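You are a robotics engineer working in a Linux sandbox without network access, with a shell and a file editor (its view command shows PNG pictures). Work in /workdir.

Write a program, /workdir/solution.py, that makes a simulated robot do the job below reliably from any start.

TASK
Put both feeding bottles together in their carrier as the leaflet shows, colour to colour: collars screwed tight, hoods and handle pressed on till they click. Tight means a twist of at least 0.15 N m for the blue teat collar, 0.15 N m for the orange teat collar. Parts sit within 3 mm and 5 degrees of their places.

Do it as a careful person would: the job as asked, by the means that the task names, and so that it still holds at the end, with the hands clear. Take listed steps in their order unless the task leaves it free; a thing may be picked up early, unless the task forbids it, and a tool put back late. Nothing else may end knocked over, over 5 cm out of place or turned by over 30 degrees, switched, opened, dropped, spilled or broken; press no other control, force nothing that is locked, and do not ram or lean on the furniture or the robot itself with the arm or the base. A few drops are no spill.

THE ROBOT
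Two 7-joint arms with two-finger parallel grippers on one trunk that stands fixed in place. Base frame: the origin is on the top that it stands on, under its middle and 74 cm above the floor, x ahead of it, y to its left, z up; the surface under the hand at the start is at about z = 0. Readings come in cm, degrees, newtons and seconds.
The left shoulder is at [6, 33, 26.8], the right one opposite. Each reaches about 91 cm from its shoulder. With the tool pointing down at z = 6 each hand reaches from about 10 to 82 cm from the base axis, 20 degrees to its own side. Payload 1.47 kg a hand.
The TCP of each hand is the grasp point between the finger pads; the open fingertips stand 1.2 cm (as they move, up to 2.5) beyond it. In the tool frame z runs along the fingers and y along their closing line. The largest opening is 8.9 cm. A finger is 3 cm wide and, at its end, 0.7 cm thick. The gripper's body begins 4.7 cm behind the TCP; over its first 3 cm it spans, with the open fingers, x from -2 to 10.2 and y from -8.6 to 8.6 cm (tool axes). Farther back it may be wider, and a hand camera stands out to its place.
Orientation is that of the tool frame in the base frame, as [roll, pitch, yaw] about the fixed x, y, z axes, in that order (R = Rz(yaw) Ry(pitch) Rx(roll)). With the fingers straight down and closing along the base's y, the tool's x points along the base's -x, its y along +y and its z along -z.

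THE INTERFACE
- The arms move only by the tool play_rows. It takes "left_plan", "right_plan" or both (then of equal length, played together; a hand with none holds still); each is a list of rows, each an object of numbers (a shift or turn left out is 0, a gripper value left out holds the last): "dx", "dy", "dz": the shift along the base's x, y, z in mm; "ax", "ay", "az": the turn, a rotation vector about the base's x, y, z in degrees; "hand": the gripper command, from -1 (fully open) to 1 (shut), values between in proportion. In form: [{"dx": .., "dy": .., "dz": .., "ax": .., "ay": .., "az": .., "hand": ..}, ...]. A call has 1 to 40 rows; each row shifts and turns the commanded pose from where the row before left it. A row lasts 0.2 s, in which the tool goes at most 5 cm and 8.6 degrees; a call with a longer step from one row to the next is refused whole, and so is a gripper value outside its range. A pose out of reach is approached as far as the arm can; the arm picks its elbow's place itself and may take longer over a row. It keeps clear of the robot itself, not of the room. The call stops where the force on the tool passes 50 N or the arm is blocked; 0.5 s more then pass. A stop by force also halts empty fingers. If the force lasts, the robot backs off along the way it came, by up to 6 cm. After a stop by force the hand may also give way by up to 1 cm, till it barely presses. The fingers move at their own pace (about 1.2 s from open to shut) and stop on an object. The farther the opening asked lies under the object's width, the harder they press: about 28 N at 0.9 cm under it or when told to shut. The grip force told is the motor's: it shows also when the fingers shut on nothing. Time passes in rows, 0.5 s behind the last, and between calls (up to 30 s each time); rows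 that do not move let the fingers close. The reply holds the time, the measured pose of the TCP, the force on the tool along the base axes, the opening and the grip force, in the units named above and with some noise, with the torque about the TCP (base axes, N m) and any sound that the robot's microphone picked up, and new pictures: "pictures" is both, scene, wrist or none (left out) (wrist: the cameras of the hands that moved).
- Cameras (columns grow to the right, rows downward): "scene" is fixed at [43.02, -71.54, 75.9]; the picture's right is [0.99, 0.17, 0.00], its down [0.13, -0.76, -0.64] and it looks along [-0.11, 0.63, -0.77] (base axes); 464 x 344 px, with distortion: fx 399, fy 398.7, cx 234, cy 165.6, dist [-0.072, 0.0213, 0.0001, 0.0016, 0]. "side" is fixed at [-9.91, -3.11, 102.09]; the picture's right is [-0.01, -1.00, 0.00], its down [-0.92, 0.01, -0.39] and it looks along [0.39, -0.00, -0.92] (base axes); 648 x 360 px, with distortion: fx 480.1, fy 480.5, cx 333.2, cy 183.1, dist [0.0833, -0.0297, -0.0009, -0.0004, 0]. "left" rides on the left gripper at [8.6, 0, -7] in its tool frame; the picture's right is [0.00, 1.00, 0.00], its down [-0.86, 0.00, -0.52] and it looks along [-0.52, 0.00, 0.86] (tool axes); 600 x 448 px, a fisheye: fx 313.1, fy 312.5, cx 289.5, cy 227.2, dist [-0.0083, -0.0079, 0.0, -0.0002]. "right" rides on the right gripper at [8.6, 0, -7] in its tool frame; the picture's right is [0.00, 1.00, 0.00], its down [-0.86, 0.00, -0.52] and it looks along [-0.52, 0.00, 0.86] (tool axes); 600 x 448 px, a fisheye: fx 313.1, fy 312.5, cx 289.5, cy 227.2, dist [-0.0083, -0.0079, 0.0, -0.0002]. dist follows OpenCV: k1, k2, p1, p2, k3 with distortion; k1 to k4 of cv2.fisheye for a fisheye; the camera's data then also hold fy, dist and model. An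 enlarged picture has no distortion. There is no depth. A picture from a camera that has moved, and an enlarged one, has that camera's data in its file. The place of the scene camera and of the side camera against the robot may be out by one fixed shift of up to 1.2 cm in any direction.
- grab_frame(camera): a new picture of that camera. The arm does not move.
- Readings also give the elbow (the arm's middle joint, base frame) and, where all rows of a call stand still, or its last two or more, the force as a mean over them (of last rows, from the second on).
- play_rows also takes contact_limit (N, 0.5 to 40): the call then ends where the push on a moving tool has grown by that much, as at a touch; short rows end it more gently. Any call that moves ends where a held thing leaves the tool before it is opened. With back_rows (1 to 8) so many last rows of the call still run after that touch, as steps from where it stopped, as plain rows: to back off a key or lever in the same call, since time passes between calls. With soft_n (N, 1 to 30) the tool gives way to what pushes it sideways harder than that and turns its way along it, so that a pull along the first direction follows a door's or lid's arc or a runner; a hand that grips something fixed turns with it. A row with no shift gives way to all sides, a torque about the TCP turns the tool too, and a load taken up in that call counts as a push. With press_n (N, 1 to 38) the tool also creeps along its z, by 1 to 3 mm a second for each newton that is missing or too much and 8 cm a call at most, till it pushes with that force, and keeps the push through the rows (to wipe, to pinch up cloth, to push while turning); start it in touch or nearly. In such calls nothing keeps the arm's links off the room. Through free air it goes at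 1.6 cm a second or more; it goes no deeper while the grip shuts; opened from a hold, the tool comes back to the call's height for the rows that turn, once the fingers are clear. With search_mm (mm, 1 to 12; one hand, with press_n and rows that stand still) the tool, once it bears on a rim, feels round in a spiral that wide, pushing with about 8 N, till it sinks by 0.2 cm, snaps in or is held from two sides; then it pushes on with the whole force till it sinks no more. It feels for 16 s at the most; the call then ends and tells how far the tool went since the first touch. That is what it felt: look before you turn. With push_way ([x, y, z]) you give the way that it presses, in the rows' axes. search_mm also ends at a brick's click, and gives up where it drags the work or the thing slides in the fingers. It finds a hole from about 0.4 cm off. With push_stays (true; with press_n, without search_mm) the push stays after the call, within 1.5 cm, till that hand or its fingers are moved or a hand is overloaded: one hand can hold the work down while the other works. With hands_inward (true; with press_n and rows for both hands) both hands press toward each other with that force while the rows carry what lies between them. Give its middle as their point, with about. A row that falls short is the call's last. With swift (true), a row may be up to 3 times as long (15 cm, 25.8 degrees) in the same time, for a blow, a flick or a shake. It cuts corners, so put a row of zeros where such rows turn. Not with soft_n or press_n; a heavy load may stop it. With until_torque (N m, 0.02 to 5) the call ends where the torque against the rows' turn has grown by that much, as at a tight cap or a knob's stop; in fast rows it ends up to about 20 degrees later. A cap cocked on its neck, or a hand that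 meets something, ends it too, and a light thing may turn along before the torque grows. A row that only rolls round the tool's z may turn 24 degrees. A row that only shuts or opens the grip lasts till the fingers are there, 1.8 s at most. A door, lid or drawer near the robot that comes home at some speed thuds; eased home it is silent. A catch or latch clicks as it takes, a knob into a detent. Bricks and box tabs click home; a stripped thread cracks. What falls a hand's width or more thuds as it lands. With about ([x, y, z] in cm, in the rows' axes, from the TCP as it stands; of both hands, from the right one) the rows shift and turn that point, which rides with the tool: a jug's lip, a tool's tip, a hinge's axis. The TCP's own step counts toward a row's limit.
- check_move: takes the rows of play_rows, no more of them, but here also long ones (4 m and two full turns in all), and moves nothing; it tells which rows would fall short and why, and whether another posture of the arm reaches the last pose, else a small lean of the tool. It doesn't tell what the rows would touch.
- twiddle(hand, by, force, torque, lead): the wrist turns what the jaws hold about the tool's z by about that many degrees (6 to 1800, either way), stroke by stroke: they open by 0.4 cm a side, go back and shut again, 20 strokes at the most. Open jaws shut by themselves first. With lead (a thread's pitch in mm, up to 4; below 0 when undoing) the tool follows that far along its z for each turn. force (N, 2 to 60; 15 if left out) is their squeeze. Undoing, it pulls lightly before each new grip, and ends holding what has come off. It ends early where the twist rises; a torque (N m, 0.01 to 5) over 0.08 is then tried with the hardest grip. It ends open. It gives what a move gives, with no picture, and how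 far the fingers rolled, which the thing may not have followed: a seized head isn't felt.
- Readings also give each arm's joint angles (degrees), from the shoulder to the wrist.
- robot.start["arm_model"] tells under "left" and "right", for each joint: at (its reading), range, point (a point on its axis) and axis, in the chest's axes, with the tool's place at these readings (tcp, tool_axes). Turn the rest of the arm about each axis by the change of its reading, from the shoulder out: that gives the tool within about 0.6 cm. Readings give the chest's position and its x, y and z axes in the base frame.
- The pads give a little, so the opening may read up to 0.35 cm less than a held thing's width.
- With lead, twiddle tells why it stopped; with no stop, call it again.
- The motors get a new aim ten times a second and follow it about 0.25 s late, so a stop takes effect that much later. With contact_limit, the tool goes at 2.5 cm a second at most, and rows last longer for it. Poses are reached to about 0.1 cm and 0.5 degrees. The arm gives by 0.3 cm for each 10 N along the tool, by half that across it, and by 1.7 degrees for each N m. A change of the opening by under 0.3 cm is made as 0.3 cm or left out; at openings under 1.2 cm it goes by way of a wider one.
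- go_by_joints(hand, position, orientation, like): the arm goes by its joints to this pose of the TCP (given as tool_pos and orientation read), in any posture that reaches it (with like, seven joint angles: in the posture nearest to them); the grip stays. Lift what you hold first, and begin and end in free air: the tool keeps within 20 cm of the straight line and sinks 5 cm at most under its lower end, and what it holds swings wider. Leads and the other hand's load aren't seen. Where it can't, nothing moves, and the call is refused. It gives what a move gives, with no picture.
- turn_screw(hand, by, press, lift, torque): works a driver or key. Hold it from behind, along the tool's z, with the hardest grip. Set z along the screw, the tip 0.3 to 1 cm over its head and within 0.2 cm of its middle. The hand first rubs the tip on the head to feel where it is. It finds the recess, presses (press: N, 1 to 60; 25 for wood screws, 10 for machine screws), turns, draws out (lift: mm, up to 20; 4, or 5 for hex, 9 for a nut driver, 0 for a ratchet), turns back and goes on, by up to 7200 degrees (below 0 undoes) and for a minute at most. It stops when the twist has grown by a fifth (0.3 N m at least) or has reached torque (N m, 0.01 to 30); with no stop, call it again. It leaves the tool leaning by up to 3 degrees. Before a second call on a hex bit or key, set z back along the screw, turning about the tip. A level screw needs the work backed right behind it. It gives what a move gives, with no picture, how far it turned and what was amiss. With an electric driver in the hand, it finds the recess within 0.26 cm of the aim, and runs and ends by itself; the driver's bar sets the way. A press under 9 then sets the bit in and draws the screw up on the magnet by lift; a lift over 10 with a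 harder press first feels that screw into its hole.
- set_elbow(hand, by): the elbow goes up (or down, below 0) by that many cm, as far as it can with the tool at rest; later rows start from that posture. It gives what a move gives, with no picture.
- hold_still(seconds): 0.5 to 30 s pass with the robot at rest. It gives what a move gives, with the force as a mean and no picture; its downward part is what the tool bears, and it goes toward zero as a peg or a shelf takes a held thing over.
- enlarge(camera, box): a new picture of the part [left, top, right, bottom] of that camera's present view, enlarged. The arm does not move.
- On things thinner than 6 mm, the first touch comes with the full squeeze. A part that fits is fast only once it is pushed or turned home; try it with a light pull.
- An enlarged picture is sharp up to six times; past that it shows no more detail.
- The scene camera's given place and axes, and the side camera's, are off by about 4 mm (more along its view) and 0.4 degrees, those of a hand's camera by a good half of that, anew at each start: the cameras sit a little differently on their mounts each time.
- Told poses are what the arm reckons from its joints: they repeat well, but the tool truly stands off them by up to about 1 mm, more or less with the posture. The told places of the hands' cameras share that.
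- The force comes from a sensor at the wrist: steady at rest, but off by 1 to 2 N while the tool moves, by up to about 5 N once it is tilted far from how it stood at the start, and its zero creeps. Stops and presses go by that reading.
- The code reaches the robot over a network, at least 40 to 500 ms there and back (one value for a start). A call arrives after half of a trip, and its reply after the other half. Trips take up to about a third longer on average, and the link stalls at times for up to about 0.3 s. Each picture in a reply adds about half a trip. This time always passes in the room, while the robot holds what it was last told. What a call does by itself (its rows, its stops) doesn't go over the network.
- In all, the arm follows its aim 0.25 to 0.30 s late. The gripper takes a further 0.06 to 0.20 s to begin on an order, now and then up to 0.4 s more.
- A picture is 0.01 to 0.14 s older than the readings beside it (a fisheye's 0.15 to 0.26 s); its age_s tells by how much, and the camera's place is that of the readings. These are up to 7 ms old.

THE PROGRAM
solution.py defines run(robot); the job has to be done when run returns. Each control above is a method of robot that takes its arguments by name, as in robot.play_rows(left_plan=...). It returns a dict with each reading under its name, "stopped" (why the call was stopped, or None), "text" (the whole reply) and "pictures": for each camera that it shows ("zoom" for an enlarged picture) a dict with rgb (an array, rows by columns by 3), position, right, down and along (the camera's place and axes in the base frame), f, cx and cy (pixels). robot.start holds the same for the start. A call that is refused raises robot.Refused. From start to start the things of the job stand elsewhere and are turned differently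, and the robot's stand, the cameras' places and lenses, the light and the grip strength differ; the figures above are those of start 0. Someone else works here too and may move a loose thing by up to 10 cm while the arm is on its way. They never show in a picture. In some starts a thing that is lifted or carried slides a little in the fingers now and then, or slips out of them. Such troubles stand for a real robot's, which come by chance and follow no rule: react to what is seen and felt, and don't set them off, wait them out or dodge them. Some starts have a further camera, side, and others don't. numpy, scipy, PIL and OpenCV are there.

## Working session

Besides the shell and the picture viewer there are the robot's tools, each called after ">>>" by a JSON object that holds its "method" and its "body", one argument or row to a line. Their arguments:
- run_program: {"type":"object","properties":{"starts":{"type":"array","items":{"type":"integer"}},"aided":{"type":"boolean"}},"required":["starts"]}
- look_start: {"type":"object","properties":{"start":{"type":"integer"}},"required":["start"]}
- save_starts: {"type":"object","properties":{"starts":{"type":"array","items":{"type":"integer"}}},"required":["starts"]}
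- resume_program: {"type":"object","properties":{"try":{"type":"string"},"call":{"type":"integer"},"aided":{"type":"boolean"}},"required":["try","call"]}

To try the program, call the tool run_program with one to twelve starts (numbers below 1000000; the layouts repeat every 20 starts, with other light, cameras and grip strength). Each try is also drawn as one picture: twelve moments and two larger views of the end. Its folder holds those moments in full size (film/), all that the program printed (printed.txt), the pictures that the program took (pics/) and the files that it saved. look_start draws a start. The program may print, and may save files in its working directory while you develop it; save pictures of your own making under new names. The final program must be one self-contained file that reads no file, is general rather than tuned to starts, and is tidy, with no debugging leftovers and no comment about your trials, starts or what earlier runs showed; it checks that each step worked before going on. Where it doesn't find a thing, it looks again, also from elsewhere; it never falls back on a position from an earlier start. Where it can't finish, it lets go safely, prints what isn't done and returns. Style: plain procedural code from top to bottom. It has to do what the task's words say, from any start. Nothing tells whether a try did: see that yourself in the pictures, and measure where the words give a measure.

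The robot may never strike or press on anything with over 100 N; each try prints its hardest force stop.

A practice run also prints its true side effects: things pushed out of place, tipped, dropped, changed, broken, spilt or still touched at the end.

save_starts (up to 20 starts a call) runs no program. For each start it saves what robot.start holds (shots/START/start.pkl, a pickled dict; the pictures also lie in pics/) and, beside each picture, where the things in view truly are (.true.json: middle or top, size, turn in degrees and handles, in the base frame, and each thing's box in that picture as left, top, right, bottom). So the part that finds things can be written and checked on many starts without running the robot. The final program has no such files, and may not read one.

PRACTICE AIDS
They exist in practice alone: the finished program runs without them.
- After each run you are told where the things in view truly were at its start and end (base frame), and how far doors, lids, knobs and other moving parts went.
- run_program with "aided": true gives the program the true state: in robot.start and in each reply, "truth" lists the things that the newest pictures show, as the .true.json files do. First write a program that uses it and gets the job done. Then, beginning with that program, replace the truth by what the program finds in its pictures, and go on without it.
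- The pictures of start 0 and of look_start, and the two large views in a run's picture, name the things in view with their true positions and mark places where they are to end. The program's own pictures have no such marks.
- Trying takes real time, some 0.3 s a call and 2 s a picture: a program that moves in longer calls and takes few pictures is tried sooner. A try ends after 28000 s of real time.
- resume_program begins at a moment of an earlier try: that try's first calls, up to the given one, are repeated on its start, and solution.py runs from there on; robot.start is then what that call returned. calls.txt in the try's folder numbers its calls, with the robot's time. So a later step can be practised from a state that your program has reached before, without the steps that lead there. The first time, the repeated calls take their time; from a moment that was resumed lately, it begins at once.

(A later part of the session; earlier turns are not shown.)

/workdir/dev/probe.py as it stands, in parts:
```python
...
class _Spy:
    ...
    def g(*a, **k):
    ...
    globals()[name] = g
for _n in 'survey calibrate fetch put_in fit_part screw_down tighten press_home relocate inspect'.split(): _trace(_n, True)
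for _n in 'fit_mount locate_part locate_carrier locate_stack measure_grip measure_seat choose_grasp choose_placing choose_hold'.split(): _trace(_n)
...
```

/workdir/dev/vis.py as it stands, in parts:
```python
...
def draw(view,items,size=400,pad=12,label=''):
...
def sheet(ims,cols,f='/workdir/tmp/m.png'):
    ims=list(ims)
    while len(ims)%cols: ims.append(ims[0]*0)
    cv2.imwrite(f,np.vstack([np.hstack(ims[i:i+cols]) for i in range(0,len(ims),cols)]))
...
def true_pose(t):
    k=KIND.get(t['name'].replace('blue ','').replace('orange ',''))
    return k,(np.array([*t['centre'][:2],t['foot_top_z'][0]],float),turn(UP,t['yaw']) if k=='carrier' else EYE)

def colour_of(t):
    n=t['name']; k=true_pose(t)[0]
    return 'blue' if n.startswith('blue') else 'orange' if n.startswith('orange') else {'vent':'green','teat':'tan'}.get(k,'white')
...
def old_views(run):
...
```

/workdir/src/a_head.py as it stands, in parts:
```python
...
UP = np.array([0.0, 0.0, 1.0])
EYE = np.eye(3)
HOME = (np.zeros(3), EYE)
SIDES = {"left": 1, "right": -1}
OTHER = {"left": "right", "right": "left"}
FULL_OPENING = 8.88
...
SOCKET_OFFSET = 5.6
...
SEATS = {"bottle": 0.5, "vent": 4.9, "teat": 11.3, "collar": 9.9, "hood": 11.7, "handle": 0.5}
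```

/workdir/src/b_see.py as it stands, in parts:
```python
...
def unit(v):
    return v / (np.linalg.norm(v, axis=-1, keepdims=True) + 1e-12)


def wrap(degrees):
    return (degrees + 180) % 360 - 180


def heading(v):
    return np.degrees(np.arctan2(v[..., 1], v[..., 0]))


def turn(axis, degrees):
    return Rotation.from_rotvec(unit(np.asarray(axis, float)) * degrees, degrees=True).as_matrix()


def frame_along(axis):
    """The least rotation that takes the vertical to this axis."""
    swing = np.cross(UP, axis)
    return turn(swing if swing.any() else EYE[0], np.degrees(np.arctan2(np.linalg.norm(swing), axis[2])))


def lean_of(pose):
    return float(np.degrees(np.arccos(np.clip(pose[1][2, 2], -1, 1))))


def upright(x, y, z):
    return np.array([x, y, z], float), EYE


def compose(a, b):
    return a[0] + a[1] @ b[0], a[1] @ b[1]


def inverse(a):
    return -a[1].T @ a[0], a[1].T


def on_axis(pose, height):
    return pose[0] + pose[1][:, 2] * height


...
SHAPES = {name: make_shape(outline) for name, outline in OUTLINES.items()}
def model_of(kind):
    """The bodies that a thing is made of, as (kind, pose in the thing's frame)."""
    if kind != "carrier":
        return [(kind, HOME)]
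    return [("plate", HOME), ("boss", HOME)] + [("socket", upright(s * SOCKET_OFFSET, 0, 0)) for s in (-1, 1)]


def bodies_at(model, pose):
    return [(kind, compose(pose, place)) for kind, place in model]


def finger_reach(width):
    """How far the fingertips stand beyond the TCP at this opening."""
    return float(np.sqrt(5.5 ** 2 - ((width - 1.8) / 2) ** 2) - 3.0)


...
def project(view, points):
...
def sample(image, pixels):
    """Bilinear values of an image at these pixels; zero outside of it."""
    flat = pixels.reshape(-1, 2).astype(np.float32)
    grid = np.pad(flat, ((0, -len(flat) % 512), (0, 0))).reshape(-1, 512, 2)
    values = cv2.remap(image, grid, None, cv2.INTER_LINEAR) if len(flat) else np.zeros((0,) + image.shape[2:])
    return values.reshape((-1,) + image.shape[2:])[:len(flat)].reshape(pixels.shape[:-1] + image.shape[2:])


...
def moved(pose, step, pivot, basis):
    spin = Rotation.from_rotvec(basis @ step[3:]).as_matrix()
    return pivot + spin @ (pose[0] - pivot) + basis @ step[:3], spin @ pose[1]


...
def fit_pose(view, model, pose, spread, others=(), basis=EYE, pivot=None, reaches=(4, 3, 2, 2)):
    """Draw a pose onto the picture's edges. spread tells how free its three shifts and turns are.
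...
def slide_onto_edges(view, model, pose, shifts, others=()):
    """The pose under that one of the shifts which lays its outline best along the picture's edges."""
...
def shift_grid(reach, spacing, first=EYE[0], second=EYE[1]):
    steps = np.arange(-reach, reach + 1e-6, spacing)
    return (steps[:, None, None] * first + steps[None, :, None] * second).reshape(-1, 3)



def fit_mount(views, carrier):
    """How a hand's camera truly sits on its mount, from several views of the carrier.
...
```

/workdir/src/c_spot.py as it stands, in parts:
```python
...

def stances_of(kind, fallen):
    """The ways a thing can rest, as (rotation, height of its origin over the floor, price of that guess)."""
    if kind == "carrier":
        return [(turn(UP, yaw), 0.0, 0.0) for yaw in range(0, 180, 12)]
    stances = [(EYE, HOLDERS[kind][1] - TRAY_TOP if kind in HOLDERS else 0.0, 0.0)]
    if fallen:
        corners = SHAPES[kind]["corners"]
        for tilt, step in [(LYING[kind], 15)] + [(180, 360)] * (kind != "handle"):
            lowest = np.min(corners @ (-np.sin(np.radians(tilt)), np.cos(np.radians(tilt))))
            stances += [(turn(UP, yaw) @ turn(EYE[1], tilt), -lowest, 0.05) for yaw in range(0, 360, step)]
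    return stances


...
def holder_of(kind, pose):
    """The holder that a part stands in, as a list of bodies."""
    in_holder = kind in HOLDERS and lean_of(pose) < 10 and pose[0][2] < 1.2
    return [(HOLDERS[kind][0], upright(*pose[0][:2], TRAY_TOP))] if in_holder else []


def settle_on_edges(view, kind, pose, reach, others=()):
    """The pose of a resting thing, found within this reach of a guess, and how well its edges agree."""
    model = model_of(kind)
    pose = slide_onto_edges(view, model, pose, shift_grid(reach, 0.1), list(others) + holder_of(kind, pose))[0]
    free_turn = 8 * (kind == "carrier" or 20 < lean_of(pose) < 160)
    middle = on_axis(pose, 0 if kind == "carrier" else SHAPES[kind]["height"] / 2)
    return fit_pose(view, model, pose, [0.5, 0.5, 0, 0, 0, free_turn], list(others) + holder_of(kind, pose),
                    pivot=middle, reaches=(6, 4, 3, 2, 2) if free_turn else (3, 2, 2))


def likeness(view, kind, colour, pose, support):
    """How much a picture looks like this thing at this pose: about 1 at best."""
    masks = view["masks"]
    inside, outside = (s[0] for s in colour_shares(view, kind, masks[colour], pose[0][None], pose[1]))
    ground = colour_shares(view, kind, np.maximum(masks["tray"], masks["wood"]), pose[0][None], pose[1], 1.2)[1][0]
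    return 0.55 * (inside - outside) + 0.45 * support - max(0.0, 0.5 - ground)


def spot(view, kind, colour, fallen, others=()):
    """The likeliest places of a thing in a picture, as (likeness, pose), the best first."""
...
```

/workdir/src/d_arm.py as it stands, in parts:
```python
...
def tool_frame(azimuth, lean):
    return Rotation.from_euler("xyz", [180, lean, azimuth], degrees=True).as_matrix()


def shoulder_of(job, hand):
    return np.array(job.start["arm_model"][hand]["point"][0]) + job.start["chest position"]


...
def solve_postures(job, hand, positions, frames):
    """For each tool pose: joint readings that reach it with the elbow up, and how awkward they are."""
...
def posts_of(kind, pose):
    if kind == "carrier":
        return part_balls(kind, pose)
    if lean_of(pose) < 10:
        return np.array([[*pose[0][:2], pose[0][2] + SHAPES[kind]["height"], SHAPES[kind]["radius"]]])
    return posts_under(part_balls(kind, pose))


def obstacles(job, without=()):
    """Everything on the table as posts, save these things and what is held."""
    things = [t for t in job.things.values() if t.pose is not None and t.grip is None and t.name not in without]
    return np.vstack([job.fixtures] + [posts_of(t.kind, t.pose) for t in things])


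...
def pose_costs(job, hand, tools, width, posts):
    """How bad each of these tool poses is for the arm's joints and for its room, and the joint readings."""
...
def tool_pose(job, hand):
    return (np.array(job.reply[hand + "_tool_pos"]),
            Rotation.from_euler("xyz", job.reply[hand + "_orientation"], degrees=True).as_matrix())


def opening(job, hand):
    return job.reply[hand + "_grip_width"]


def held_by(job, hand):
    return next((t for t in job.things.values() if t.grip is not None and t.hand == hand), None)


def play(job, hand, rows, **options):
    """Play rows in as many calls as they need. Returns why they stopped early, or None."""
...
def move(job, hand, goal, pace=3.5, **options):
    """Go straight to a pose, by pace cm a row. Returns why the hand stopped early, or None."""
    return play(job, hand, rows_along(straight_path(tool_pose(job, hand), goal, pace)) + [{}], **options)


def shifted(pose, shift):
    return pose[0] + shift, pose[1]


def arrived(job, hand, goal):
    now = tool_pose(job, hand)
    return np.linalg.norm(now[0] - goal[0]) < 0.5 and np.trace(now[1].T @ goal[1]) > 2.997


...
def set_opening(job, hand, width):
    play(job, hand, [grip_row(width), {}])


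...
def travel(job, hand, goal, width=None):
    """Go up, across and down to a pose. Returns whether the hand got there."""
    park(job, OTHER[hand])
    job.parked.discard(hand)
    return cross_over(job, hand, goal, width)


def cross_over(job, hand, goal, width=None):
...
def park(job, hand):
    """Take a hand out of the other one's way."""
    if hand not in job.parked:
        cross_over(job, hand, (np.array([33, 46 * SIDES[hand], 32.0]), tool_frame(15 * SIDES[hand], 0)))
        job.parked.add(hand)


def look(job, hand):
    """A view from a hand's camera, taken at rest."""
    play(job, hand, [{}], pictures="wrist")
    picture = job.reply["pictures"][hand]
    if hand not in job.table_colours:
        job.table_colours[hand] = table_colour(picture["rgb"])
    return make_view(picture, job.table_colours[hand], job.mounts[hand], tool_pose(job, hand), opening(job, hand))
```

View /workdir/tmp/m.png

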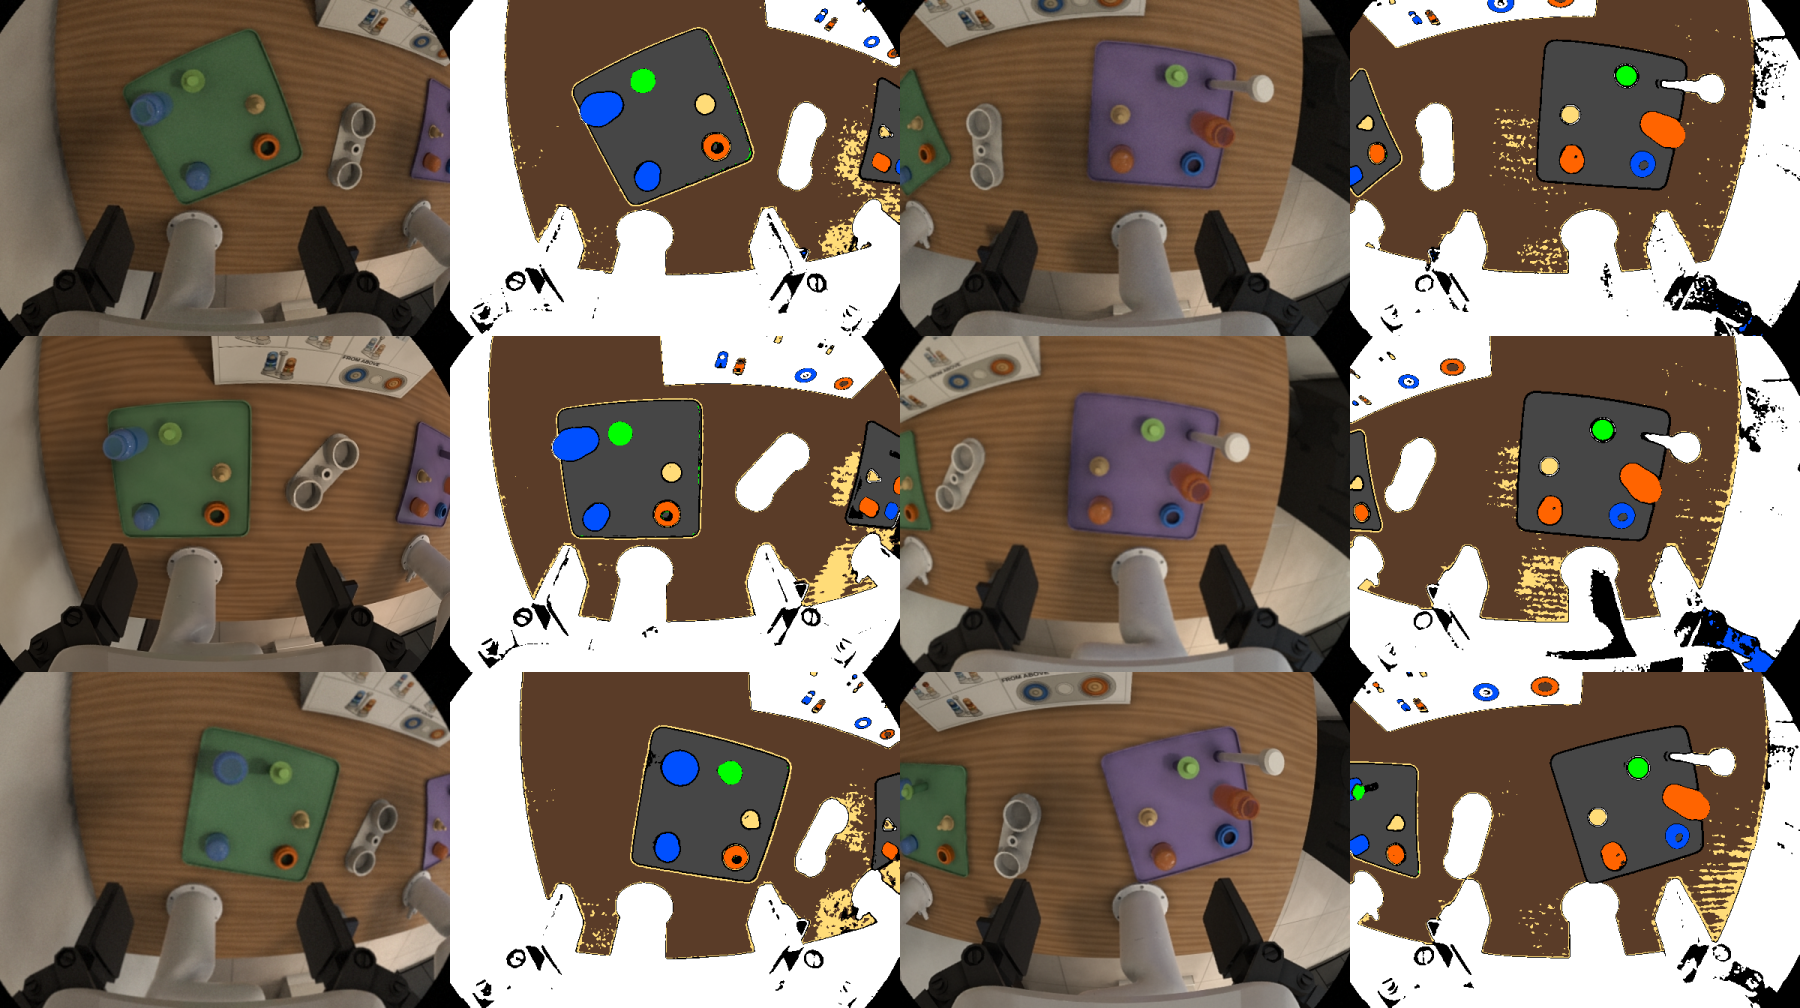

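```bash
cd /workdir && python3 - <<'E'
s=open('/workdir/src/c_spot.py').read()
s=s.replace('''    return 0.55 * (inside - outside) + 0.45 * support - max(0.0, 0.5 - ground)
''','''    score = 0.55 * (inside - outside) + 0.45 * support - max(0.0, 0.5 - ground)
    middle = middle_of(kind, pose)
    core = sample(masks[colour], project(view, middle + shift_grid(0.3, 0.3))).mean()
    if kind != "collar":
        return score - 0.25 * (1 - core)
    return score - 0.25 * core * (abs(unit(middle - view["eye"]) @ pose[1][:, 2]) > 0.88)
''')
s=s.replace('''    middle = on_axis(pose, 0 if kind == "carrier" else SHAPES[kind]["height"] / 2)
''','').replace('pivot=middle,','pivot=middle_of(kind, pose),')
s=s.replace('''def stances_of(''','''def middle_of(kind, pose):
    return on_axis(pose, 0 if kind == "carrier" else SHAPES[kind]["height"] / 2)


def stances_of(''')
s+='''

def room_limits(views):
    """Posts that fence in the clear table: the leaning leaflet ahead, and whatever is at the sides."""
    xs, ys = np.arange(8.0, 76), np.arange(-90.0, 91)
    ground = np.stack(np.meshgrid(xs, ys, [0.0], indexing="ij"), axis=-1)[:, :, 0]
    clear = np.max([sample(view["masks"][name], project(view, ground)) for view in views for name in ("wood", "tray")], 0)
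    clear = cv2.morphologyEx((clear > 0.5).astype(np.uint8), cv2.MORPH_OPEN, np.ones((3, 3), np.uint8)) > 0
    ahead = [(max(xs[row].max(), 42), y) for y, row in zip(ys[::3], clear.T[::3]) if row.any() and abs(y) < 55]
    posts = [(x + 2 + depth, y, 2 + 1.4 * depth, 2) for x, y in ahead for depth in range(0, 19, 3)]
    for x, row in zip(xs[:44:4], clear[::4]):
        posts += [(x, max(ys[row].max(initial=0), 60) + 4, 60, 3), (x, min(ys[row].min(initial=0), -60) - 4, 60, 3)]
    return np.array(posts)
'''
open('/workdir/src/c_spot.py','w').write(s)
s=open('/workdir/src/a_head.py').read()
s+='''# How a part is taken: the height of the grip on its axis, its width there, how far the fingers
# reach below that height, and how much they squeeze.
GRIPS = {"bottle": (7.0, 5.2, 1.4, 0.9), "vent": (7.2, 1.8, 0.6, 0.9), "teat": (1.1, 2.64, 0.6, 0.5),
         "collar": (1.0, 4.75, 0.6, 0.9), "hood": (2.4, 4.5, 0.9, 0.45), "handle": (17.2, 3.4, 0.7, 0.9)}
# For a part's foot on its way in: the top of what it goes over or into, the height at which it
# first comes to rest, and the height under which it counts as entered.
ENTRIES = {"bottle": (3.4, 0.5, 1.0), "vent": (11.1, 4.9, 5.3), "teat": (12.7, 11.3, 11.7),
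           "collar": (15.4, 10.5, 11.1), "hood": (15.4, 11.7, 12.35), "handle": (3.0, 0.5, 2.0)}
TIGHT_TORQUE = 0.4
# The robot's own mast and arm bases, as posts (x, y, top, radius).
ROBOT_POSTS = [(2, 0, 14, 6.5), (-2, 0, 90, 4), (6, 33, 32, 5.5), (6, -33, 32, 5.5)]


class Unfinished(Exception):
    """A step could not be done."""
'''
open('/workdir/src/a_head.py','w').write(s)
E
cat > src/e_find.py <<'E'


# ---------------------------------------------------------------- finding things

def stack_of(job, colour):
    """The parts already in the carrier: those of one bottle, or all."""
    return [t for t in job.things.values() if t.seated and colour in (t.bottle, None)]


def bodies_near(job, point, without=()):
    """The known bodies that may hide a thing at this point."""
    things = [t for t in job.things.values() if t.pose is not None and t not in without]
    return [body for t in things if np.linalg.norm((t.pose[0] - point)[:2]) < 16
            for body in bodies_at(model_of(t.kind), t.pose)]


def socket_of(job, colour):
    return compose(job.things["carrier"].pose, upright({"blue": 1, "orange": -1, None: 0}[colour] * SOCKET_OFFSET, 0, 0))[0]


def set_carrier(job, pose):
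    """Take a new pose for the carrier, which looks the same from both ends, and move its parts along."""
    carrier = job.things["carrier"]
    blue_end = job.blue_end if stack_of(job, None) else np.array([0.02, 1, 0])
    carrier.pose = (pose[0], pose[1] if pose[1][:, 0] @ blue_end > 0 else turn(UP, 180) @ pose[1])
    job.blue_end = carrier.pose[1][:, 0]
    for part in stack_of(job, None):
        part.pose = upright(*socket_of(job, part.bottle)[:2], part.pose[0][2])


def pick_out(job, views, wanted, fallen):
    """Give each wanted thing the place in these views that looks most like it and is not taken."""
    rivals = [t for t in job.things.values() if t.pose is not None and t.grip is None]
    offers = []
    for kind, colour in {(t.kind, t.colour) for t in wanted}:
        for view in views:
            for score, pose in spot(view, kind, colour, fallen):
                offers.append((score - 0.005 * np.linalg.norm((pose[0] - view["eye"])[:2]), kind, colour, pose))
    for score, kind, colour, pose in sorted(offers, key=lambda offer: -offer[0]):
        thing = next((t for t in wanted if t.pose is None and (t.kind, t.colour) == (kind, colour)), None)
        middle = middle_of(kind, pose)
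        if thing is None or score < 0.5:
            continue
        if all(t.colour != colour or np.linalg.norm(middle - middle_of(t.kind, t.pose)) > 3.6 for t in rivals):
            thing.pose = pose
            rivals.append(thing)
            if kind == "carrier":
                set_carrier(job, pose)
            for holder, place in holder_of(kind, pose):
                job.fixtures = np.vstack([job.fixtures, posts_of(holder, place)])


def overlook(point, azimuth, height=33):
    """A tool pose from which the camera has this point of the table well in view."""
    frame = tool_frame(azimuth, -10)
    return np.array([point[0], point[1], height]) + 3 * frame[:, 0] * (1, 1, 0), frame


def hand_near(point):
    return "left" if point[1] > 0 else "right"


def survey(job):
    """Look at both halves of the table and find every thing on it."""
    for hand in SIDES:
        pose = tool_pose(job, hand)
        move(job, hand, shifted(pose, UP * max(0, 33 - pose[0][2])))
    views = []
    for hand in sorted(SIDES, key=lambda h: SIDES[h] * tool_pose(job, h)[0][1]):
        cross_over(job, hand, overlook((28, 28 * SIDES[hand]), 0, 35), FULL_OPENING)
        views.append((hand, None))
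    views = [look(job, hand) for hand in SIDES]
    job.fixtures = np.vstack([job.fixtures, room_limits(views)])
    pick_out(job, views, list(job.things.values()), False)
    for thing in job.things.values():
        if thing.pose is None:
            relocate(job, thing)
    for kind in ("vent", "teat"):
        blue, orange = job.things["blue " + kind], job.things["orange " + kind]
        blue.pose, orange.pose = sorted((blue.pose, orange.pose), key=lambda pose: -pose[0][1])


def relocate(job, thing, near=None, hand=None):
    """Search for a thing that is not where it was: first round that place, then over the whole table."""
    thing.pose = None
    stations = [(None, (x, y), azimuth) for x, y, azimuth in (
        (28, 28, 0), (28, -28, 0), (33, 4, -60), (33, -4, 60), (30, 48, 30), (30, -48, -30), (42, 30, 90),
        (42, -30, -90), (24, 14, -130), (24, -14, 130))]
    if near is not None:
        stations.sort(key=lambda station: np.linalg.norm(station[1] - near[:2]))
        hand = hand or hand_near(near)
        offset = near - shoulder_of(job, hand)
        point = shoulder_of(job, hand) + turn(UP, heading(offset))[:, 0] * np.clip(np.hypot(*offset[:2]), 24, 62)
        stations = [(hand, point, heading(offset) + roll) for roll in (0, -100 * SIDES[hand])] + stations
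    for looker, point, azimuth in stations:
        looker = looker or (hand if hand and held_by(job, hand) else hand_near(point))
        travel(job, looker, overlook(point, azimuth, 31))
        pick_out(job, [look(job, looker)], [thing], thing.kind != "carrier")
        if thing.pose is not None:
            return
    raise Unfinished(f"the {thing.name} is nowhere to be seen")


def locate_part(job, view, part):
    """Correct a loose part's pose from a close view. Returns whether it is there."""
    others = bodies_near(job, part.pose[0], [part])
    pose, support = settle_on_edges(view, part.kind, part.pose, 1.3, others)
    if support < 0.4 or likeness(view, part.kind, part.colour, pose, support) < 0.5:
        return False
    part.pose = pose
    return True


def locate_carrier(job, view):
    """Correct the pose of the carrier and all in it from a close view. Returns whether it is there."""
    carrier, parts = job.things["carrier"], stack_of(job, None)
    model = model_of("carrier") + [(t.kind, compose(inverse(carrier.pose), t.pose)) for t in parts]
    others = bodies_near(job, carrier.pose[0], parts + [carrier])
    pose = slide_onto_edges(view, model, carrier.pose, shift_grid(1.2, 0.08), others)[0]
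    pose, support = fit_pose(view, model, pose, [0.5, 0.5, 0, 0, 0, 4], others, reaches=(6, 4, 3, 2, 2))
    if support < 0.45:
        return False
    set_carrier(job, pose)
    return True


def locate_stack(job, view, colour):
    """Correct the place of one bottle and the parts on it, which have some play in the carrier."""
    parts = stack_of(job, colour)
    base = parts[0].pose
    model = [(t.kind, compose(inverse(base), t.pose)) for t in parts]
    pose, support = fit_pose(view, model, base, [0.1, 0.1, 0, 0, 0, 0], bodies_near(job, base[0], parts))
    for part in parts:
        part.pose = shifted(part.pose, pose[0] - base[0])
    return support


def calibrate(job, hand):
    """Learn how a hand's camera sits, by looking at the carrier from two sides and two heights."""
    carrier = job.things["carrier"]
    for _ in range(4):
        centre, views = carrier.pose[0], []
        bearing = heading(centre - shoulder_of(job, hand))
        for roll, height in ((85, 22), (85, 11), (-85, 11), (-85, 22)):
            tool = centre + UP * height, tool_frame(bearing + SIDES[hand] * roll, 0)
            if height > 15 or pose_costs(job, hand, [tool], FULL_OPENING, obstacles(job))[0][0] < 10:
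                travel(job, hand, tool, FULL_OPENING)
                views.append(look(job, hand))
        mount, pose, agreement = fit_mount(views, carrier.pose)
        if agreement > 0.6:
            job.mounts[hand] = mount
            set_carrier(job, pose)
            return
        relocate(job, carrier, centre, hand)
    raise Unfinished(f"the {hand} camera could not be calibrated")
E
python3 - <<'E'
s=open('/workdir/src/e_find.py').read()
s=s.replace('''    views = []
    for hand in sorted''','''    for hand in sorted''').replace('''        views.append((hand, None))
''','')
open('/workdir/src/e_find.py','w').write(s)
E
cat > src/f_work.py <<'E'


# ---------------------------------------------------------------- picking up and putting in

def grasp_pose(part, azimuth, lean):
    """The tool pose that takes a part with the pads on its axis and the fingers off the floor."""
    height, width, depth, _ = GRIPS[part.kind]
    frame = tool_frame(azimuth, lean)
    corner = np.array([1.55 * np.clip(lean / 45, -1, 1), 0, finger_reach(width)])
    drop = (1.55 - abs(corner[0])) * abs(frame[2, 0])
    return on_axis(part.pose, height) - UP * (depth - drop) - frame @ corner, frame


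def choose_grasp(job, part):
    """The hand, azimuth and lean that take a part most easily."""
    ways = [(azimuth, lean) for azimuth in range(0, 360, 15) for lean in (0, -15, 15, -25, 25, -35, 35)]
    tools = [grasp_pose(part, *way) for way in ways]
    posts = obstacles(job, [part.name])
    posts = posts[np.linalg.norm(posts[:, :2] - part.pose[0][:2], axis=1) > 1.6]
    options = []
    for hand in SIDES:
        if np.linalg.norm(part.pose[0] - shoulder_of(job, hand)) < 72:
            costs = pose_costs(job, hand, tools, GRIPS[part.kind][1] + 2.4, posts)[0]
            now = heading(tool_pose(job, hand)[1][:, 1]) + 90
            for cost, (azimuth, lean) in zip(costs, ways):
                cost += 0.6 * (lean != 0) + (lean / 25) ** 2 + 0.3 * abs(wrap(azimuth - now)) / 90
                cost += 1.5 * (hand != hand_near(part.pose[0])) + failure_cost(part, hand, azimuth, lean)
                options.append((cost, hand, azimuth, lean))
    if not options or min(options)[0] > 60:
        raise Unfinished(f"the {part.name} lies where it cannot be taken")
    return min(options)[1:]


def failure_cost(part, hand, azimuth, lean):
    """A price on ways that are like those which did not work."""
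    return sum(4 for h, a, b in part.failures if h == hand and abs(wrap(azimuth - a)) < 50 and abs(lean - b) < 12)


def rise(job, hand, height):
    move(job, hand, shifted(tool_pose(job, hand), UP * height))


def ease_down(job, hand, goal, limit):
    """Go gently to a pose. Returns whether the hand met something on the way."""
    return move(job, hand, goal, 0.4, contact_limit=limit) is not None


def still_holds(job, hand, part):
    """Whether a part is still between the fingers; if so, its pose follows the hand."""
    if opening(job, hand) < part.held_width - 0.5:
        return False
    part.pose = compose(tool_pose(job, hand), part.grip)
    return True


def seen_grip(view, part, guess, others):
    """The pose of a held part in the tool's frame as a picture shows it, and how well its edges agree."""
    tool, model = view["tool"], model_of(part.kind)
    start = compose(tool, guess)
    pivot = on_axis(start, GRIPS[part.kind][0])
    shifts = shift_grid(1.4, 0.07, tool[1][:, 0], tool[1][:, 2])
    shifts = shifts[np.abs(shifts @ tool[1][:, 0]) < 0.8]
    tilted = [moved(start, np.radians([0, 0, 0, 0, tilt, 0]), pivot, tool[1]) for tilt in (0, -4, 4, -9, 9, -15, 15)]
    slid = max((slide_onto_edges(view, model, pose, shifts, others) for pose in tilted), key=lambda fit: fit[1])[0]
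    fits = [fit_pose(view, model, pose, [0.3, 0.08, 0.5, 0.4, 3, 0.4], others, tool[1], pivot) for pose in (start, slid)]
    pose, support = fits[fits[1][1] > fits[0][1] + 0.08]
    return compose(inverse(tool), pose), support


def measure_grip(job, view, part):
    """Follow a part that has slid in the fingers since it was last seen there."""
    seen, support = seen_grip(view, part, part.seen, [])
    slid = max(np.linalg.norm(on_axis(seen, h) - on_axis(part.seen, h)) for h in (0, SHAPES[part.kind]["height"]))
    if support > 0.35 and slid > 0.15:
        part.grip, part.seen = compose(compose(seen, inverse(part.seen)), part.grip), seen
    part.pose = compose(view["tool"], part.grip)
    return slid, support


def fetch(job, part):
    """One attempt to pick up a part. Returns the hand that holds it, or None."""
    hand, azimuth, lean = choose_grasp(job, part)
    _, width, _, squeeze = GRIPS[part.kind]
    planned = part.pose[0]
    grasp = grasp_pose(part, azimuth, lean)
    above = UP * (posts_of(part.kind, part.pose)[:, 2].max() + 5 - grasp[0][2])
    part.failures.append((hand, azimuth, lean))
    if not travel(job, hand, shifted(grasp, above), width + 2.4):
        return None
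    for stage in ("above", "around"):
        if not locate_part(job, look(job, hand), part):
            relocate(job, part, part.pose[0], hand)
        if part.pose is None or np.linalg.norm(part.pose[0] - planned) > 1.5:
            part.failures.pop()
            return None
        grasp = grasp_pose(part, azimuth, lean)
        if stage == "above":
            move(job, hand, shifted(grasp, above - UP * 1.2))
        if stage == "above" or np.linalg.norm(grasp[0] - tool_pose(job, hand)[0]) > 0.13:
            if ease_down(job, hand, grasp, 5) or not arrived(job, hand, grasp):
                rise(job, hand, above[2])
                return None
    set_opening(job, hand, width - squeeze)
    if not width - 0.42 < opening(job, hand) < width + 0.35 or job.reply[hand + "_grasp_force"] < 2:
        set_opening(job, hand, width + 2.4)
        rise(job, hand, above[2])
        return None
    view = look(job, hand)
    grip = compose(inverse(view["tool"]), part.pose)
    part.hand, part.held_width, part.grip = hand, opening(job, hand), shifted(grip, -EYE[1] * grip[0][1])
    part.seen = seen_grip(view, part, part.grip, holder_of(part.kind, part.pose))[0]
    part.failures.pop()
    move(job, hand, shifted(tool_pose(job, hand), UP * 2), 1.0)
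    return hand


def seat_of(job, part):
    """Where a part's foot first comes to rest in the set."""
    below = stack_of(job, part.bottle) if part.bottle else []
    centre = below[0].pose[0] if below else socket_of(job, part.bottle)
    return np.array([centre[0], centre[1], ENTRIES[part.kind][1]])


def placing_pose(part, foot, azimuth):
    """The tool pose at this azimuth that holds a part upright with its foot at this point."""
    frame = frame_along(part.grip[1][:, 2]).T
    frame = turn(UP, azimuth - heading(frame[:, 1]) - 90) @ frame
    return foot - frame @ part.grip[0], frame


def choose_placing(job, hand, part):
    """The azimuth at which a part is best put in: easy for the arm, and with the seat in view."""
    foot, azimuths = seat_of(job, part), np.arange(0, 360, 10)
    posts = obstacles(job)
    posts = posts[np.linalg.norm(posts[:, :2] - foot[:2], axis=1) > 1]
    costs = pose_costs(job, hand, [placing_pose(part, foot, a) for a in azimuths], part.held_width + 1.5, posts)[0]
    for colour in {"blue", "orange"} - {part.bottle}:
        costs += 3 * np.maximum(np.cos(np.radians(azimuths - heading(socket_of(job, colour) - foot))), 0) ** 2
    costs += 0.3 * np.abs(wrap(azimuths - heading(tool_pose(job, hand)[1][:, 1]) - 90)) / 90
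    costs += [failure_cost(part, hand, azimuth, 90) for azimuth in azimuths]
    return float(azimuths[costs.argmin()])


def aim(job, hand, part):
    """Hold a part just over its seat, as close pictures show both. Returns the azimuth, or None."""
    azimuth = None
    for _ in range(8):
        if azimuth is None:
            azimuth = choose_placing(job, hand, part)
            over = placing_pose(part, seat_of(job, part) * (1, 1, 0) + UP * (ENTRIES[part.kind][0] + 2.2), azimuth)
            if not travel(job, hand, over):
                part.failures.append((hand, azimuth, 90))
                azimuth = None
        if not still_holds(job, hand, part):
            return None
        if azimuth is None:
            continue
        view = look(job, hand)
        measure_grip(job, view, part)
        if not locate_carrier(job, view):
            relocate(job, job.things["carrier"], job.things["carrier"].pose[0], hand)
            azimuth = None
            continue
        if part.kind not in ("bottle", "handle"):
            locate_stack(job, view, part.bottle)
        over = placing_pose(part, seat_of(job, part) * (1, 1, 0) + UP * (ENTRIES[part.kind][0] + 1.2), azimuth)
        off = np.linalg.norm((over[0] - view["tool"][0])[:2]) + 0.15 * lean_of(part.pose)
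        move(job, hand, over, 1.0)
        if off < 0.4:
            return azimuth
    return None


def put_in(job, hand, part):
    """Lower a held part into its seat. Returns whether it has entered."""
    for _ in range(3):
        azimuth = aim(job, hand, part)
        if azimuth is None:
            return False
        ease_down(job, hand, placing_pose(part, seat_of(job, part) - UP * 0.15, azimuth), 4)
        if still_holds(job, hand, part) and part.pose[0][2] > ENTRIES[part.kind][2]:
            play(job, hand, [{}] * 3, press_n=6, search_mm=3, push_way=[0, 0, -1])
        if not still_holds(job, hand, part):
            return False
        if part.pose[0][2] < ENTRIES[part.kind][2]:
            return True
        part.failures.append((hand, azimuth, 90))
    return False


def let_go(job, hand, part):
    set_opening(job, hand, part.held_width + 1.7)
    part.grip = None
    rise(job, hand, 3 + part.pose[0][2] + SHAPES[part.kind]["height"] + 2.5 - tool_pose(job, hand)[0][2])


def measure_seat(job, view, part):
    """The height of a seated part's foot as a picture shows it, or None if it does not stand there."""
    part.seated = False
    pose, part.pose = part.pose, None
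    found = locate_carrier(job, view)
    if found and part.kind not in ("bottle", "handle"):
        locate_stack(job, view, part.bottle)
    model, others = model_of(part.kind), bodies_near(job, pose[0])
    pose = upright(*seat_of(job, part)[:2], pose[0][2])
    pose = slide_onto_edges(view, model, pose, np.outer(np.arange(-1.2, 1.2, 0.05), UP), others)[0]
    part.pose, support = fit_pose(view, model, pose, [0.05, 0.05, 0.5, 1, 1, 0], others)
    part.seated = found and support > 0.35 and lean_of(part.pose) < 5 and part.pose[0][2] < ENTRIES[part.kind][2] + 0.1
    return part.seated, part.pose, support


def fit_part(job, part):
    """Bring a part from wherever it lies to its seat."""
    for _ in range(8):
        hand = fetch(job, part)
        if hand is None:
            continue
        entered = put_in(job, hand, part)
        if entered:
            let_go(job, hand, part)
            if measure_seat(job, look(job, hand), part)[0]:
                part.pose = upright(*part.pose[0][:2], part.pose[0][2] if part.kind in ("collar", "hood", "handle") else SEATS[part.kind])
                return hand
        elif still_holds(job, hand, part):
            raise Unfinished(f"the {part.name} does not go in")
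        part.grip = None
        set_opening(job, hand, FULL_OPENING)
        relocate(job, part, part.pose[0], hand)
    raise Unfinished(f"the {part.name} could not be put in its place")


# ---------------------------------------------------------------- screwing and pressing

def over_stack(job, hand, colour, height, azimuth, width):
    """Bring an upright hand over a bottle or the handle, centred by a close look."""
    for _ in range(4):
        centre = socket_of(job, colour) * (1, 1, 0)
        travel(job, hand, (centre + UP * height, tool_frame(azimuth, 0)), width)
        view = look(job, hand)
        if not locate_carrier(job, view):
            relocate(job, job.things["carrier"], job.things["carrier"].pose[0], hand)
            continue
        if colour:
            locate_stack(job, view, colour)
        found = (stack_of(job, colour)[0].pose[0] if colour else socket_of(job, None)) * (1, 1, 0)
        move(job, hand, (found + UP * (height - 0.8), tool_frame(azimuth, 0)), 1.0)
        if np.linalg.norm(found - centre) < 0.6:
            return found
    raise Unfinished("the carrier cannot be made out")


def roll_rows(degrees, pace):
    count = int(abs(degrees) / pace) + 1
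    return [{"az": degrees / count}] * count


def run_down(job, hand, collar):
    """Turn a collar down its thread in long strokes, while the bottle stands free."""
    width = GRIPS["collar"][1]
    bearing = heading(collar.pose[0] - shoulder_of(job, hand))
    centre = over_stack(job, hand, collar.bottle, 20, bearing + 135, width + 1.7)
    level = collar.pose[0][2] + 0.45 + finger_reach(width)
    for stroke in range(3):
        if ease_down(job, hand, (centre + UP * level, tool_pose(job, hand)[1]), 6):
            raise Unfinished(f"the fingers do not go round the {collar.name}")
        set_opening(job, hand, 0)
        sweep = 160 + SIDES[hand] * job.reply[hand + "_joint angles"][6]
        play(job, hand, roll_rows(-sweep, 15) + [{}], press_n=6)
        level = tool_pose(job, hand)[0][2]
        set_opening(job, hand, width + 1.7)
        rise(job, hand, 1.2)
        if stroke < 2:
            play(job, hand, roll_rows(160 - SIDES[hand] * job.reply[hand + "_joint angles"][6], 23) + [{}])
    rise(job, hand, 6)
    collar.pose = upright(*centre[:2], SEATS["collar"])


def hold_pose(centre, azimuth, lean, back=0):
    """The pose of a hand that holds a bottle from the side, or stands back from that."""
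    frame = tool_frame(azimuth, lean)
    return centre * (1, 1, 0) + UP * 6.2 - (1.2 + back) * frame[:, 2], frame


def choose_hold(job, colour):
    """Which hand holds a bottle and how, and the azimuth at which the other one starts its strokes."""
    centre = stack_of(job, colour)[0].pose[0]
    posts = obstacles(job, ["carrier"] + [t.name for t in stack_of(job, colour)])
    ways = [(azimuth, lean) for azimuth in range(0, 360, 10) for lean in (-80, -75, -68)]
    options = []
    for holder, side in SIDES.items():
        near, far = (pose_costs(job, holder, [hold_pose(centre, *way, back) for way in ways], 7.6, posts)[0] for back in (0, 7))
        bearing = heading(centre - shoulder_of(job, OTHER[holder]))
        for cost, (azimuth, lean) in zip(np.maximum(near, far), ways):
            rolls = [wrap(azimuth + start - bearing) for start in (40, 30, 20, 10, 0)]
            start = next((roll for roll in rolls if -130 < roll < 150), None)
            if start is not None and side * np.sin(np.radians(azimuth)) < 0.2:
                options.append((cost + ((lean + 77) / 8) ** 2 + 0.3 * rolls.index(start), holder, azimuth, lean, bearing + start))
    if min(options)[0] > 60:
        raise Unfinished(f"the {colour} bottle cannot be held")
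    return min(options)[1:], min(options)[0]


def take_hold(job, holder, colour, azimuth, lean):
    """Grip a bottle from the side, between the carrier and its collar."""
    bottle = stack_of(job, colour)[0]
    park(job, OTHER[holder])
    park(job, holder)
    job.parked.discard(holder)
    back = hold_pose(bottle.pose[0], azimuth, lean, 7)
    high = shifted(back, UP * 20)
    joints = solve_postures(job, holder, high[0][None], high[1][None])[0][0]
    try:
        job.reply = job.robot.go_by_joints(hand=holder, position=high[0].tolist(), orientation=[180, lean, wrap(azimuth)],
                                           like=joints.tolist())
    except job.robot.Refused:
        cross_over(job, holder, high)
    set_opening(job, holder, 7.6)
    move(job, holder, back)
    view = look(job, holder)
    if not arrived(job, holder, back) or not locate_carrier(job, view):
        return False
    locate_stack(job, view, colour)
    move(job, holder, hold_pose(bottle.pose[0], azimuth, lean, 4.5), 2)
    grip = hold_pose(bottle.pose[0], azimuth, lean)
    if ease_down(job, holder, grip, 7) or not arrived(job, holder, grip):
        return False
    set_opening(job, holder, 0)
    return abs(opening(job, holder) - 5.1) < 0.3


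def leave_hold(job, holder):
    set_opening(job, holder, 7.6)
    tool = tool_pose(job, holder)
    move(job, holder, shifted(tool, -7 * tool[1][:, 2]), 2)
    rise(job, holder, 18)


def twist_tight(job, hand, holder, collar, azimuth):
    """Turn a collar on its held bottle till the twist is well over what is asked. Returns the twist."""
    width = GRIPS["collar"][1]
    job.parked.add(holder)
    centre = over_stack(job, hand, collar.bottle, 21, azimuth, width + 1.7)
    job.parked.discard(holder)
    grasp = centre + UP * (SEATS["collar"] + 0.5 + finger_reach(width)), tool_frame(azimuth, 0)
    twist = 0
    for _ in range(14):
        if ease_down(job, hand, grasp, 6):
            break
        zero = job.reply[hand + "_torque"][2]
        set_opening(job, hand, 0)
        turned, felt = 0, False
        while turned < 35 and twist < TIGHT_TORQUE:
            if felt:
                play(job, hand, [{"az": -1.2}, {}, {}])
            else:
                felt = play(job, hand, roll_rows(turned - 40, 1.6), until_torque=0.12) is not None
            turned = wrap(azimuth - heading(tool_pose(job, hand)[1][:, 0]))
            twist = job.reply[hand + "_torque"][2] - zero
        set_opening(job, hand, width + 1.7)
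        if twist >= TIGHT_TORQUE:
            break
        move(job, hand, shifted(grasp, UP * 0.4))
    rise(job, hand, 10)
    return twist


def tighten(job, collar):
    (holder, azimuth, lean, start), _ = choose_hold(job, collar.bottle)
    twist = take_hold(job, holder, collar.bottle, azimuth, lean) and twist_tight(job, OTHER[holder], holder, collar, start)
    park(job, OTHER[holder])
    leave_hold(job, holder)
    if twist < TIGHT_TORQUE:
        raise Unfinished(f"the {collar.name} is not tight")


def press_home(job, hand, part):
    """Press on a part's top with the shut fingers till it clicks."""
    top = part.pose[0][2] + SHAPES[part.kind]["height"] + finger_reach(0)
    azimuth = heading(tool_pose(job, hand)[1][:, 1]) + 90
    centre = over_stack(job, hand, part.bottle, top + 3.5, azimuth, 6)
    set_opening(job, hand, 0)
    ease_down(job, hand, (centre + UP * (top - 1.5), tool_frame(azimuth, 0)), 4)
    clicks = job.clicks
    for force in (10, 16, 22, 28):
        play(job, hand, [{}] * 6, press_n=force)
        if job.clicks > clicks:
            break
    rise(job, hand, 5)
    part.pose = upright(*centre[:2], SEATS[part.kind])


# ---------------------------------------------------------------- the job

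def new_job(robot):
    things = [("carrier", "carrier", "white", None), ("handle", "handle", "white", None)]
    for bottle in ("blue", "orange"):
        for kind in ("bottle", "vent", "teat", "collar", "hood"):
            things.append((f"{bottle} {kind}", kind, {"vent": "green", "teat": "tan"}.get(kind, bottle), bottle))
    things = {name: SimpleNamespace(name=name, kind=kind, colour=colour, bottle=bottle, pose=None, seated=False,
                                    hand=None, grip=None, failures=[]) for name, kind, colour, bottle in things}
    return SimpleNamespace(robot=robot, start=robot.start, reply=robot.start, things=things, parked=set(), clicks=0,
                           fixtures=np.array(ROBOT_POSTS, float), table_colours={}, blue_end=None,
                           mounts={hand: HOME for hand in SIDES})


def run(robot):
    job = new_job(robot)
    steps = ["blue bottle", "orange bottle", "orange vent", "blue vent", "blue teat", "orange teat",
             "blue collar", "orange collar", "blue hood", "orange hood", "handle"]
    try:
        survey(job)
        for hand in ("right", "left"):
            calibrate(job, hand)
        while steps:
            part = job.things[steps[0]]
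            hand = fit_part(job, part)
            if part.kind == "collar":
                run_down(job, hand, part)
                tighten(job, part)
            elif part.kind in ("hood", "handle"):
                press_home(job, hand, part)
            steps.pop(0)
    except Unfinished as reason:
        print(f"Stopped: {reason}. Not done: {', '.join(steps)}.")
    for hand in SIDES:
        park(job, hand)
E
sed -i "s/fit_part screw_down tighten/fit_part run_down take_hold twist_tight aim tighten/" dev/probe.py
cat > tmp/v3.py <<'E'
import sys; sys.path.insert(0,'/workdir/dev')
from vis import *
import kin
class R: pass
for s in map(int,sys.argv[1:]):
    V=old_views(f'013_start{s}')[:2]; r=R(); r.start=kin.start(s); job=new_job(r); t0=time.time()
    job.fixtures=np.vstack([job.fixtures,room_limits(V)]); pick_out(job,V,list(job.things.values()),False)
    T=[t for t in kin.things(s)+kin.things(s+20) if true_pose(t)[0]]
    err=[min(np.linalg.norm(true_pose(t)[1][0]-th.pose[0]) for t in T if (true_pose(t)[0],colour_of(t))==(th.kind,th.colour)) if th.pose is not None else -1 for th in job.things.values()]
    F=job.fixtures
    print(s,np.round(err,1),'%.1fs'%(time.time()-t0),'front',F[F[:,2]==2][:,0].min()-2,'sides',F[(F[:,2]==60)&(F[:,1]>0)][:,1].mean().round(),F[(F[:,2]==60)&(F[:,1]<0)][:,1].mean().round())
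    for kind in ("vent", "teat"):
        blue, orange = job.things["blue " + kind], job.things["orange " + kind]
        blue.pose, orange.pose = sorted((blue.pose, orange.pose), key=lambda pose: -pose[0][1])
    out=[]
    for n in ["blue bottle", "orange bottle", "orange vent", "blue vent", "blue teat", "orange teat","blue collar", "orange collar", "blue hood", "orange hood", "handle"]:
        p=job.things[n]; h,az,le=choose_grasp(job,p); g=grasp_pose(p,az,le); posts=obstacles(job,[n]); posts=posts[np.linalg.norm(posts[:,:2]-p.pose[0][:2],axis=1)>1.6]
        c,q=pose_costs(job,h,[g],GRIPS[p.kind][1]+2.4,posts); p.grip=compose(inverse(g),p.pose); p.held_width=GRIPS[p.kind][1]; p.hand=h
        a=choose_placing(job,h,p); f=seat_of(job,p); posts=obstacles(job); posts=posts[np.linalg.norm(posts[:,:2]-f[:2],axis=1)>1]
        c2,q2=pose_costs(job,h,[placing_pose(p,f,a)],p.held_width+1.5,posts); p.grip=None; p.seated=True; p.pose=upright(*f[:2],SEATS[p.kind])
        out.append(f'{n[0]}{p.kind[:3]}:{h[0]}{az}/{le} {c[0]:.1f}>{a:.0f} {c2[0]:.1f}')
        if p.kind=='collar':
            (hh,az,le,st),c=choose_hold(job,p.bottle); g=hold_pose(f,az,le); out.append(f'\n     HOLD {hh} {az} {le} st{st:.0f} c{c:.1f} {solve_postures(job,hh,g[0][None],g[1][None])[0][0].round()}\n    ')
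    print('    ',' '.join(out),'%.1fs'%(time.time()-t0))
E
python3 tmp/v3.py 0 1 2 4 5 9 12 13 15 19
```

```text
0 [0.2 0.5 0.5 0.3 0.4 0.3 0.5 0.3 0.4 0.2 0.4 0.2] 1.4s front 51.0 sides 66.0 -74.0
     bbot:l150/0 0.0>180 0.0 obot:r180/0 0.1>290 0.0 oven:r120/0 0.0>270 0.0 bven:l210/0 0.0>180 0.0 btea:l195/0 0.0>180 0.0 otea:r165/0 0.4>270 0.0 bcol:r150/-15 0.7>180 0.0 
     HOLD left 260 -68 st-60 c5.6 [  60.    6.  -27.  166.  110.   67. -170.]
     ocol:l150/0 0.8>260 0.0 
     HOLD left 250 -75 st-70 c2.5 [  17.   26.    3.  138.   85.   75. -164.]
     bhoo:r135/0 0.0>180 0.0 ohoo:l180/0 0.0>260 0.0 hhan:r195/0 0.0>80 2.2 5.6s
1 [ 0.   0.5  0.5  0.3  0.3  0.4  0.5 -1.   0.4  0.3  0.3  0.4] 1.9s front 52.0 sides 77.0 -64.0Traceback (most recent call last):
  File "/workdir/tmp/v3.py", line 17, in <module>
    p=job.things[n]; h,az,le=choose_grasp(job,p); g=grasp_pose(p,az,le); posts=obstacles(job,[n]); posts=posts[np.linalg.norm(posts[:,:2]-p.pose[0][:2],axis=1)>1.6]
                             ~~~~~~~~~~~~^^^^^^^
  File "/workdir/src/f_work.py", line 17, in choose_grasp
    tools = [grasp_pose(part, *way) for way in ways]
             ~~~~~~~~~~^^^^^^^^^^^^
  File "/workdir/src/f_work.py", line 11, in grasp_pose
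    return on_axis(part.pose, height) - UP * (depth - drop) - frame @ corner, frame
           ~~~~~~~^^^^^^^^^^^^^^^^^^^
  File "/workdir/src/b_see.py", line 44, in on_axis
    return pose[0] + pose[1][:, 2] * height
           ~~~~^^^
TypeError: 'NoneType' object is not subscriptable
```

```bash
cd /workdir && sed -i 's/cost += 1.5 \* (hand != hand_near/cost += 8 * (hand != hand_near/' src/f_work.py && cat > tmp/v4.py <<'E'
import sys; sys.path.insert(0,'/workdir/dev')
from vis import *
import kin
ims=[]
for s in (0,1,2,4,5,9,12,13,15,19):
    V=old_views(f'013_start{s}'); T=[t for t in kin.things(s)+kin.things(s+20) if true_pose(t)[0]]
    for v in V[:2]:
      o=[]
      for k,c in sorted({(true_pose(t)[0],colour_of(t)) for t in T}):
        P=[true_pose(t)[1][0] for t in T if (true_pose(t)[0],colour_of(t))==(k,c)]
        if not any(abs(q[1]-v['eye'][1])<27 or k=='carrier' for q in P): continue
        r=spot(v,k,c,False); ok=[min(np.linalg.norm(p[0]-q) for q in P)<1.5 for _,p in r]
        g=max([a for (a,_),b in zip(r,ok) if b],default=0); w=max([a for (a,_),b in zip(r,ok) if not b],default=0)
        o.append('%s%s %2.0f/%2.0f'%(c[0],k[:3],100*g,100*w))
        if g<0.7 and r: ims.append(draw(v,[(k,r[0][1],[])],250,20,f'{s} {k} {g:.2f}'))
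      print(s,v['hand'][0],' '.join(o))
if ims: sheet(ims[:14],7)
E
python3 tmp/v4.py
```

```text
0 l bbot 96/41 wcar 95/51 ocol 90/70 bhoo 97/61 ttea 90/33 gven 90/ 0
0 r obot 93/34 wcar 96/47 bcol 92/73 whan 89/43 ohoo 90/70 ttea 94/ 1 gven 95/ 0
1 l bbot 95/39 wcar 98/47 ocol 89/67 bhoo 96/80 ttea 90/27 gven 93/ 0
1 r obot 54/32 wcar 98/33 bcol 92/-4 whan 77/42 ohoo 88/39 ttea 89/39 gven 93/ 0
2 l bbot 93/46 wcar 98/47 ocol 90/72 bhoo 97/66 ttea 85/46 gven 93/ 0
2 r obot 74/40 wcar 97/58 bcol 90/20 whan 90/61 ohoo 91/65 ttea 89/29 gven 92/ 0
4 l bbot 94/45 wcar 94/55 ocol 90/81 bhoo 96/57 ttea 91/55 gven 94/ 0
4 r obot 92/43 wcar 97/55 bcol 94/ 3 whan 93/52 ohoo 91/76 ttea 92/51 gven 94/ 0
5 l bbot 88/36 wcar 91/50 ocol 85/68 bhoo 89/52 ttea 84/45 gven 91/ 0
5 r obot 92/39 wcar 99/53 bcol 92/ 4 whan 88/53 ohoo 87/59 ttea 95/53 gven 94/ 0
9 l bbot 98/44 wcar 94/62 ocol 89/74 bhoo 100/79 ttea 94/41 gven 91/ 0
9 r obot 90/35 wcar 96/58 bcol 95/-13 whan 87/51 ohoo 87/74 ttea 90/27 gven 93/ 0
12 l bbot 92/39 wcar 96/53 ocol 89/71 bhoo 95/63 ttea 93/45 gven 95/ 0
12 r obot 56/40 wcar 96/49 bcol 89/-18 whan 87/43 ohoo 92/40 ttea 92/26 gven 91/ 0
13 l bbot 92/38 wcar 97/54 ocol 82/69 bhoo 98/79 ttea 87/32 gven 91/ 0
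13 r obot 92/37 wcar 83/56 bcol 92/-8 whan 82/53 ohoo 87/62 ttea 86/93 gven 94/ 0
15 l bbot 92/41 wcar 93/51 ocol 87/66 bhoo 96/60 ttea 96/40 gven 96/ 0
15 r obot 95/37 wcar 97/55 bcol 94/67 whan 90/57 ohoo 91/68 ttea 93/50 gven 95/ 0
19 l bbot 96/38 wcar 94/46 ocol 89/69 bhoo 97/80 ttea 90/40 gven 93/ 0
19 r obot 81/41 wcar 97/51 bcol 92/28 whan 72/40 ohoo 91/60 ttea 89/43 gven 94/ 0
```

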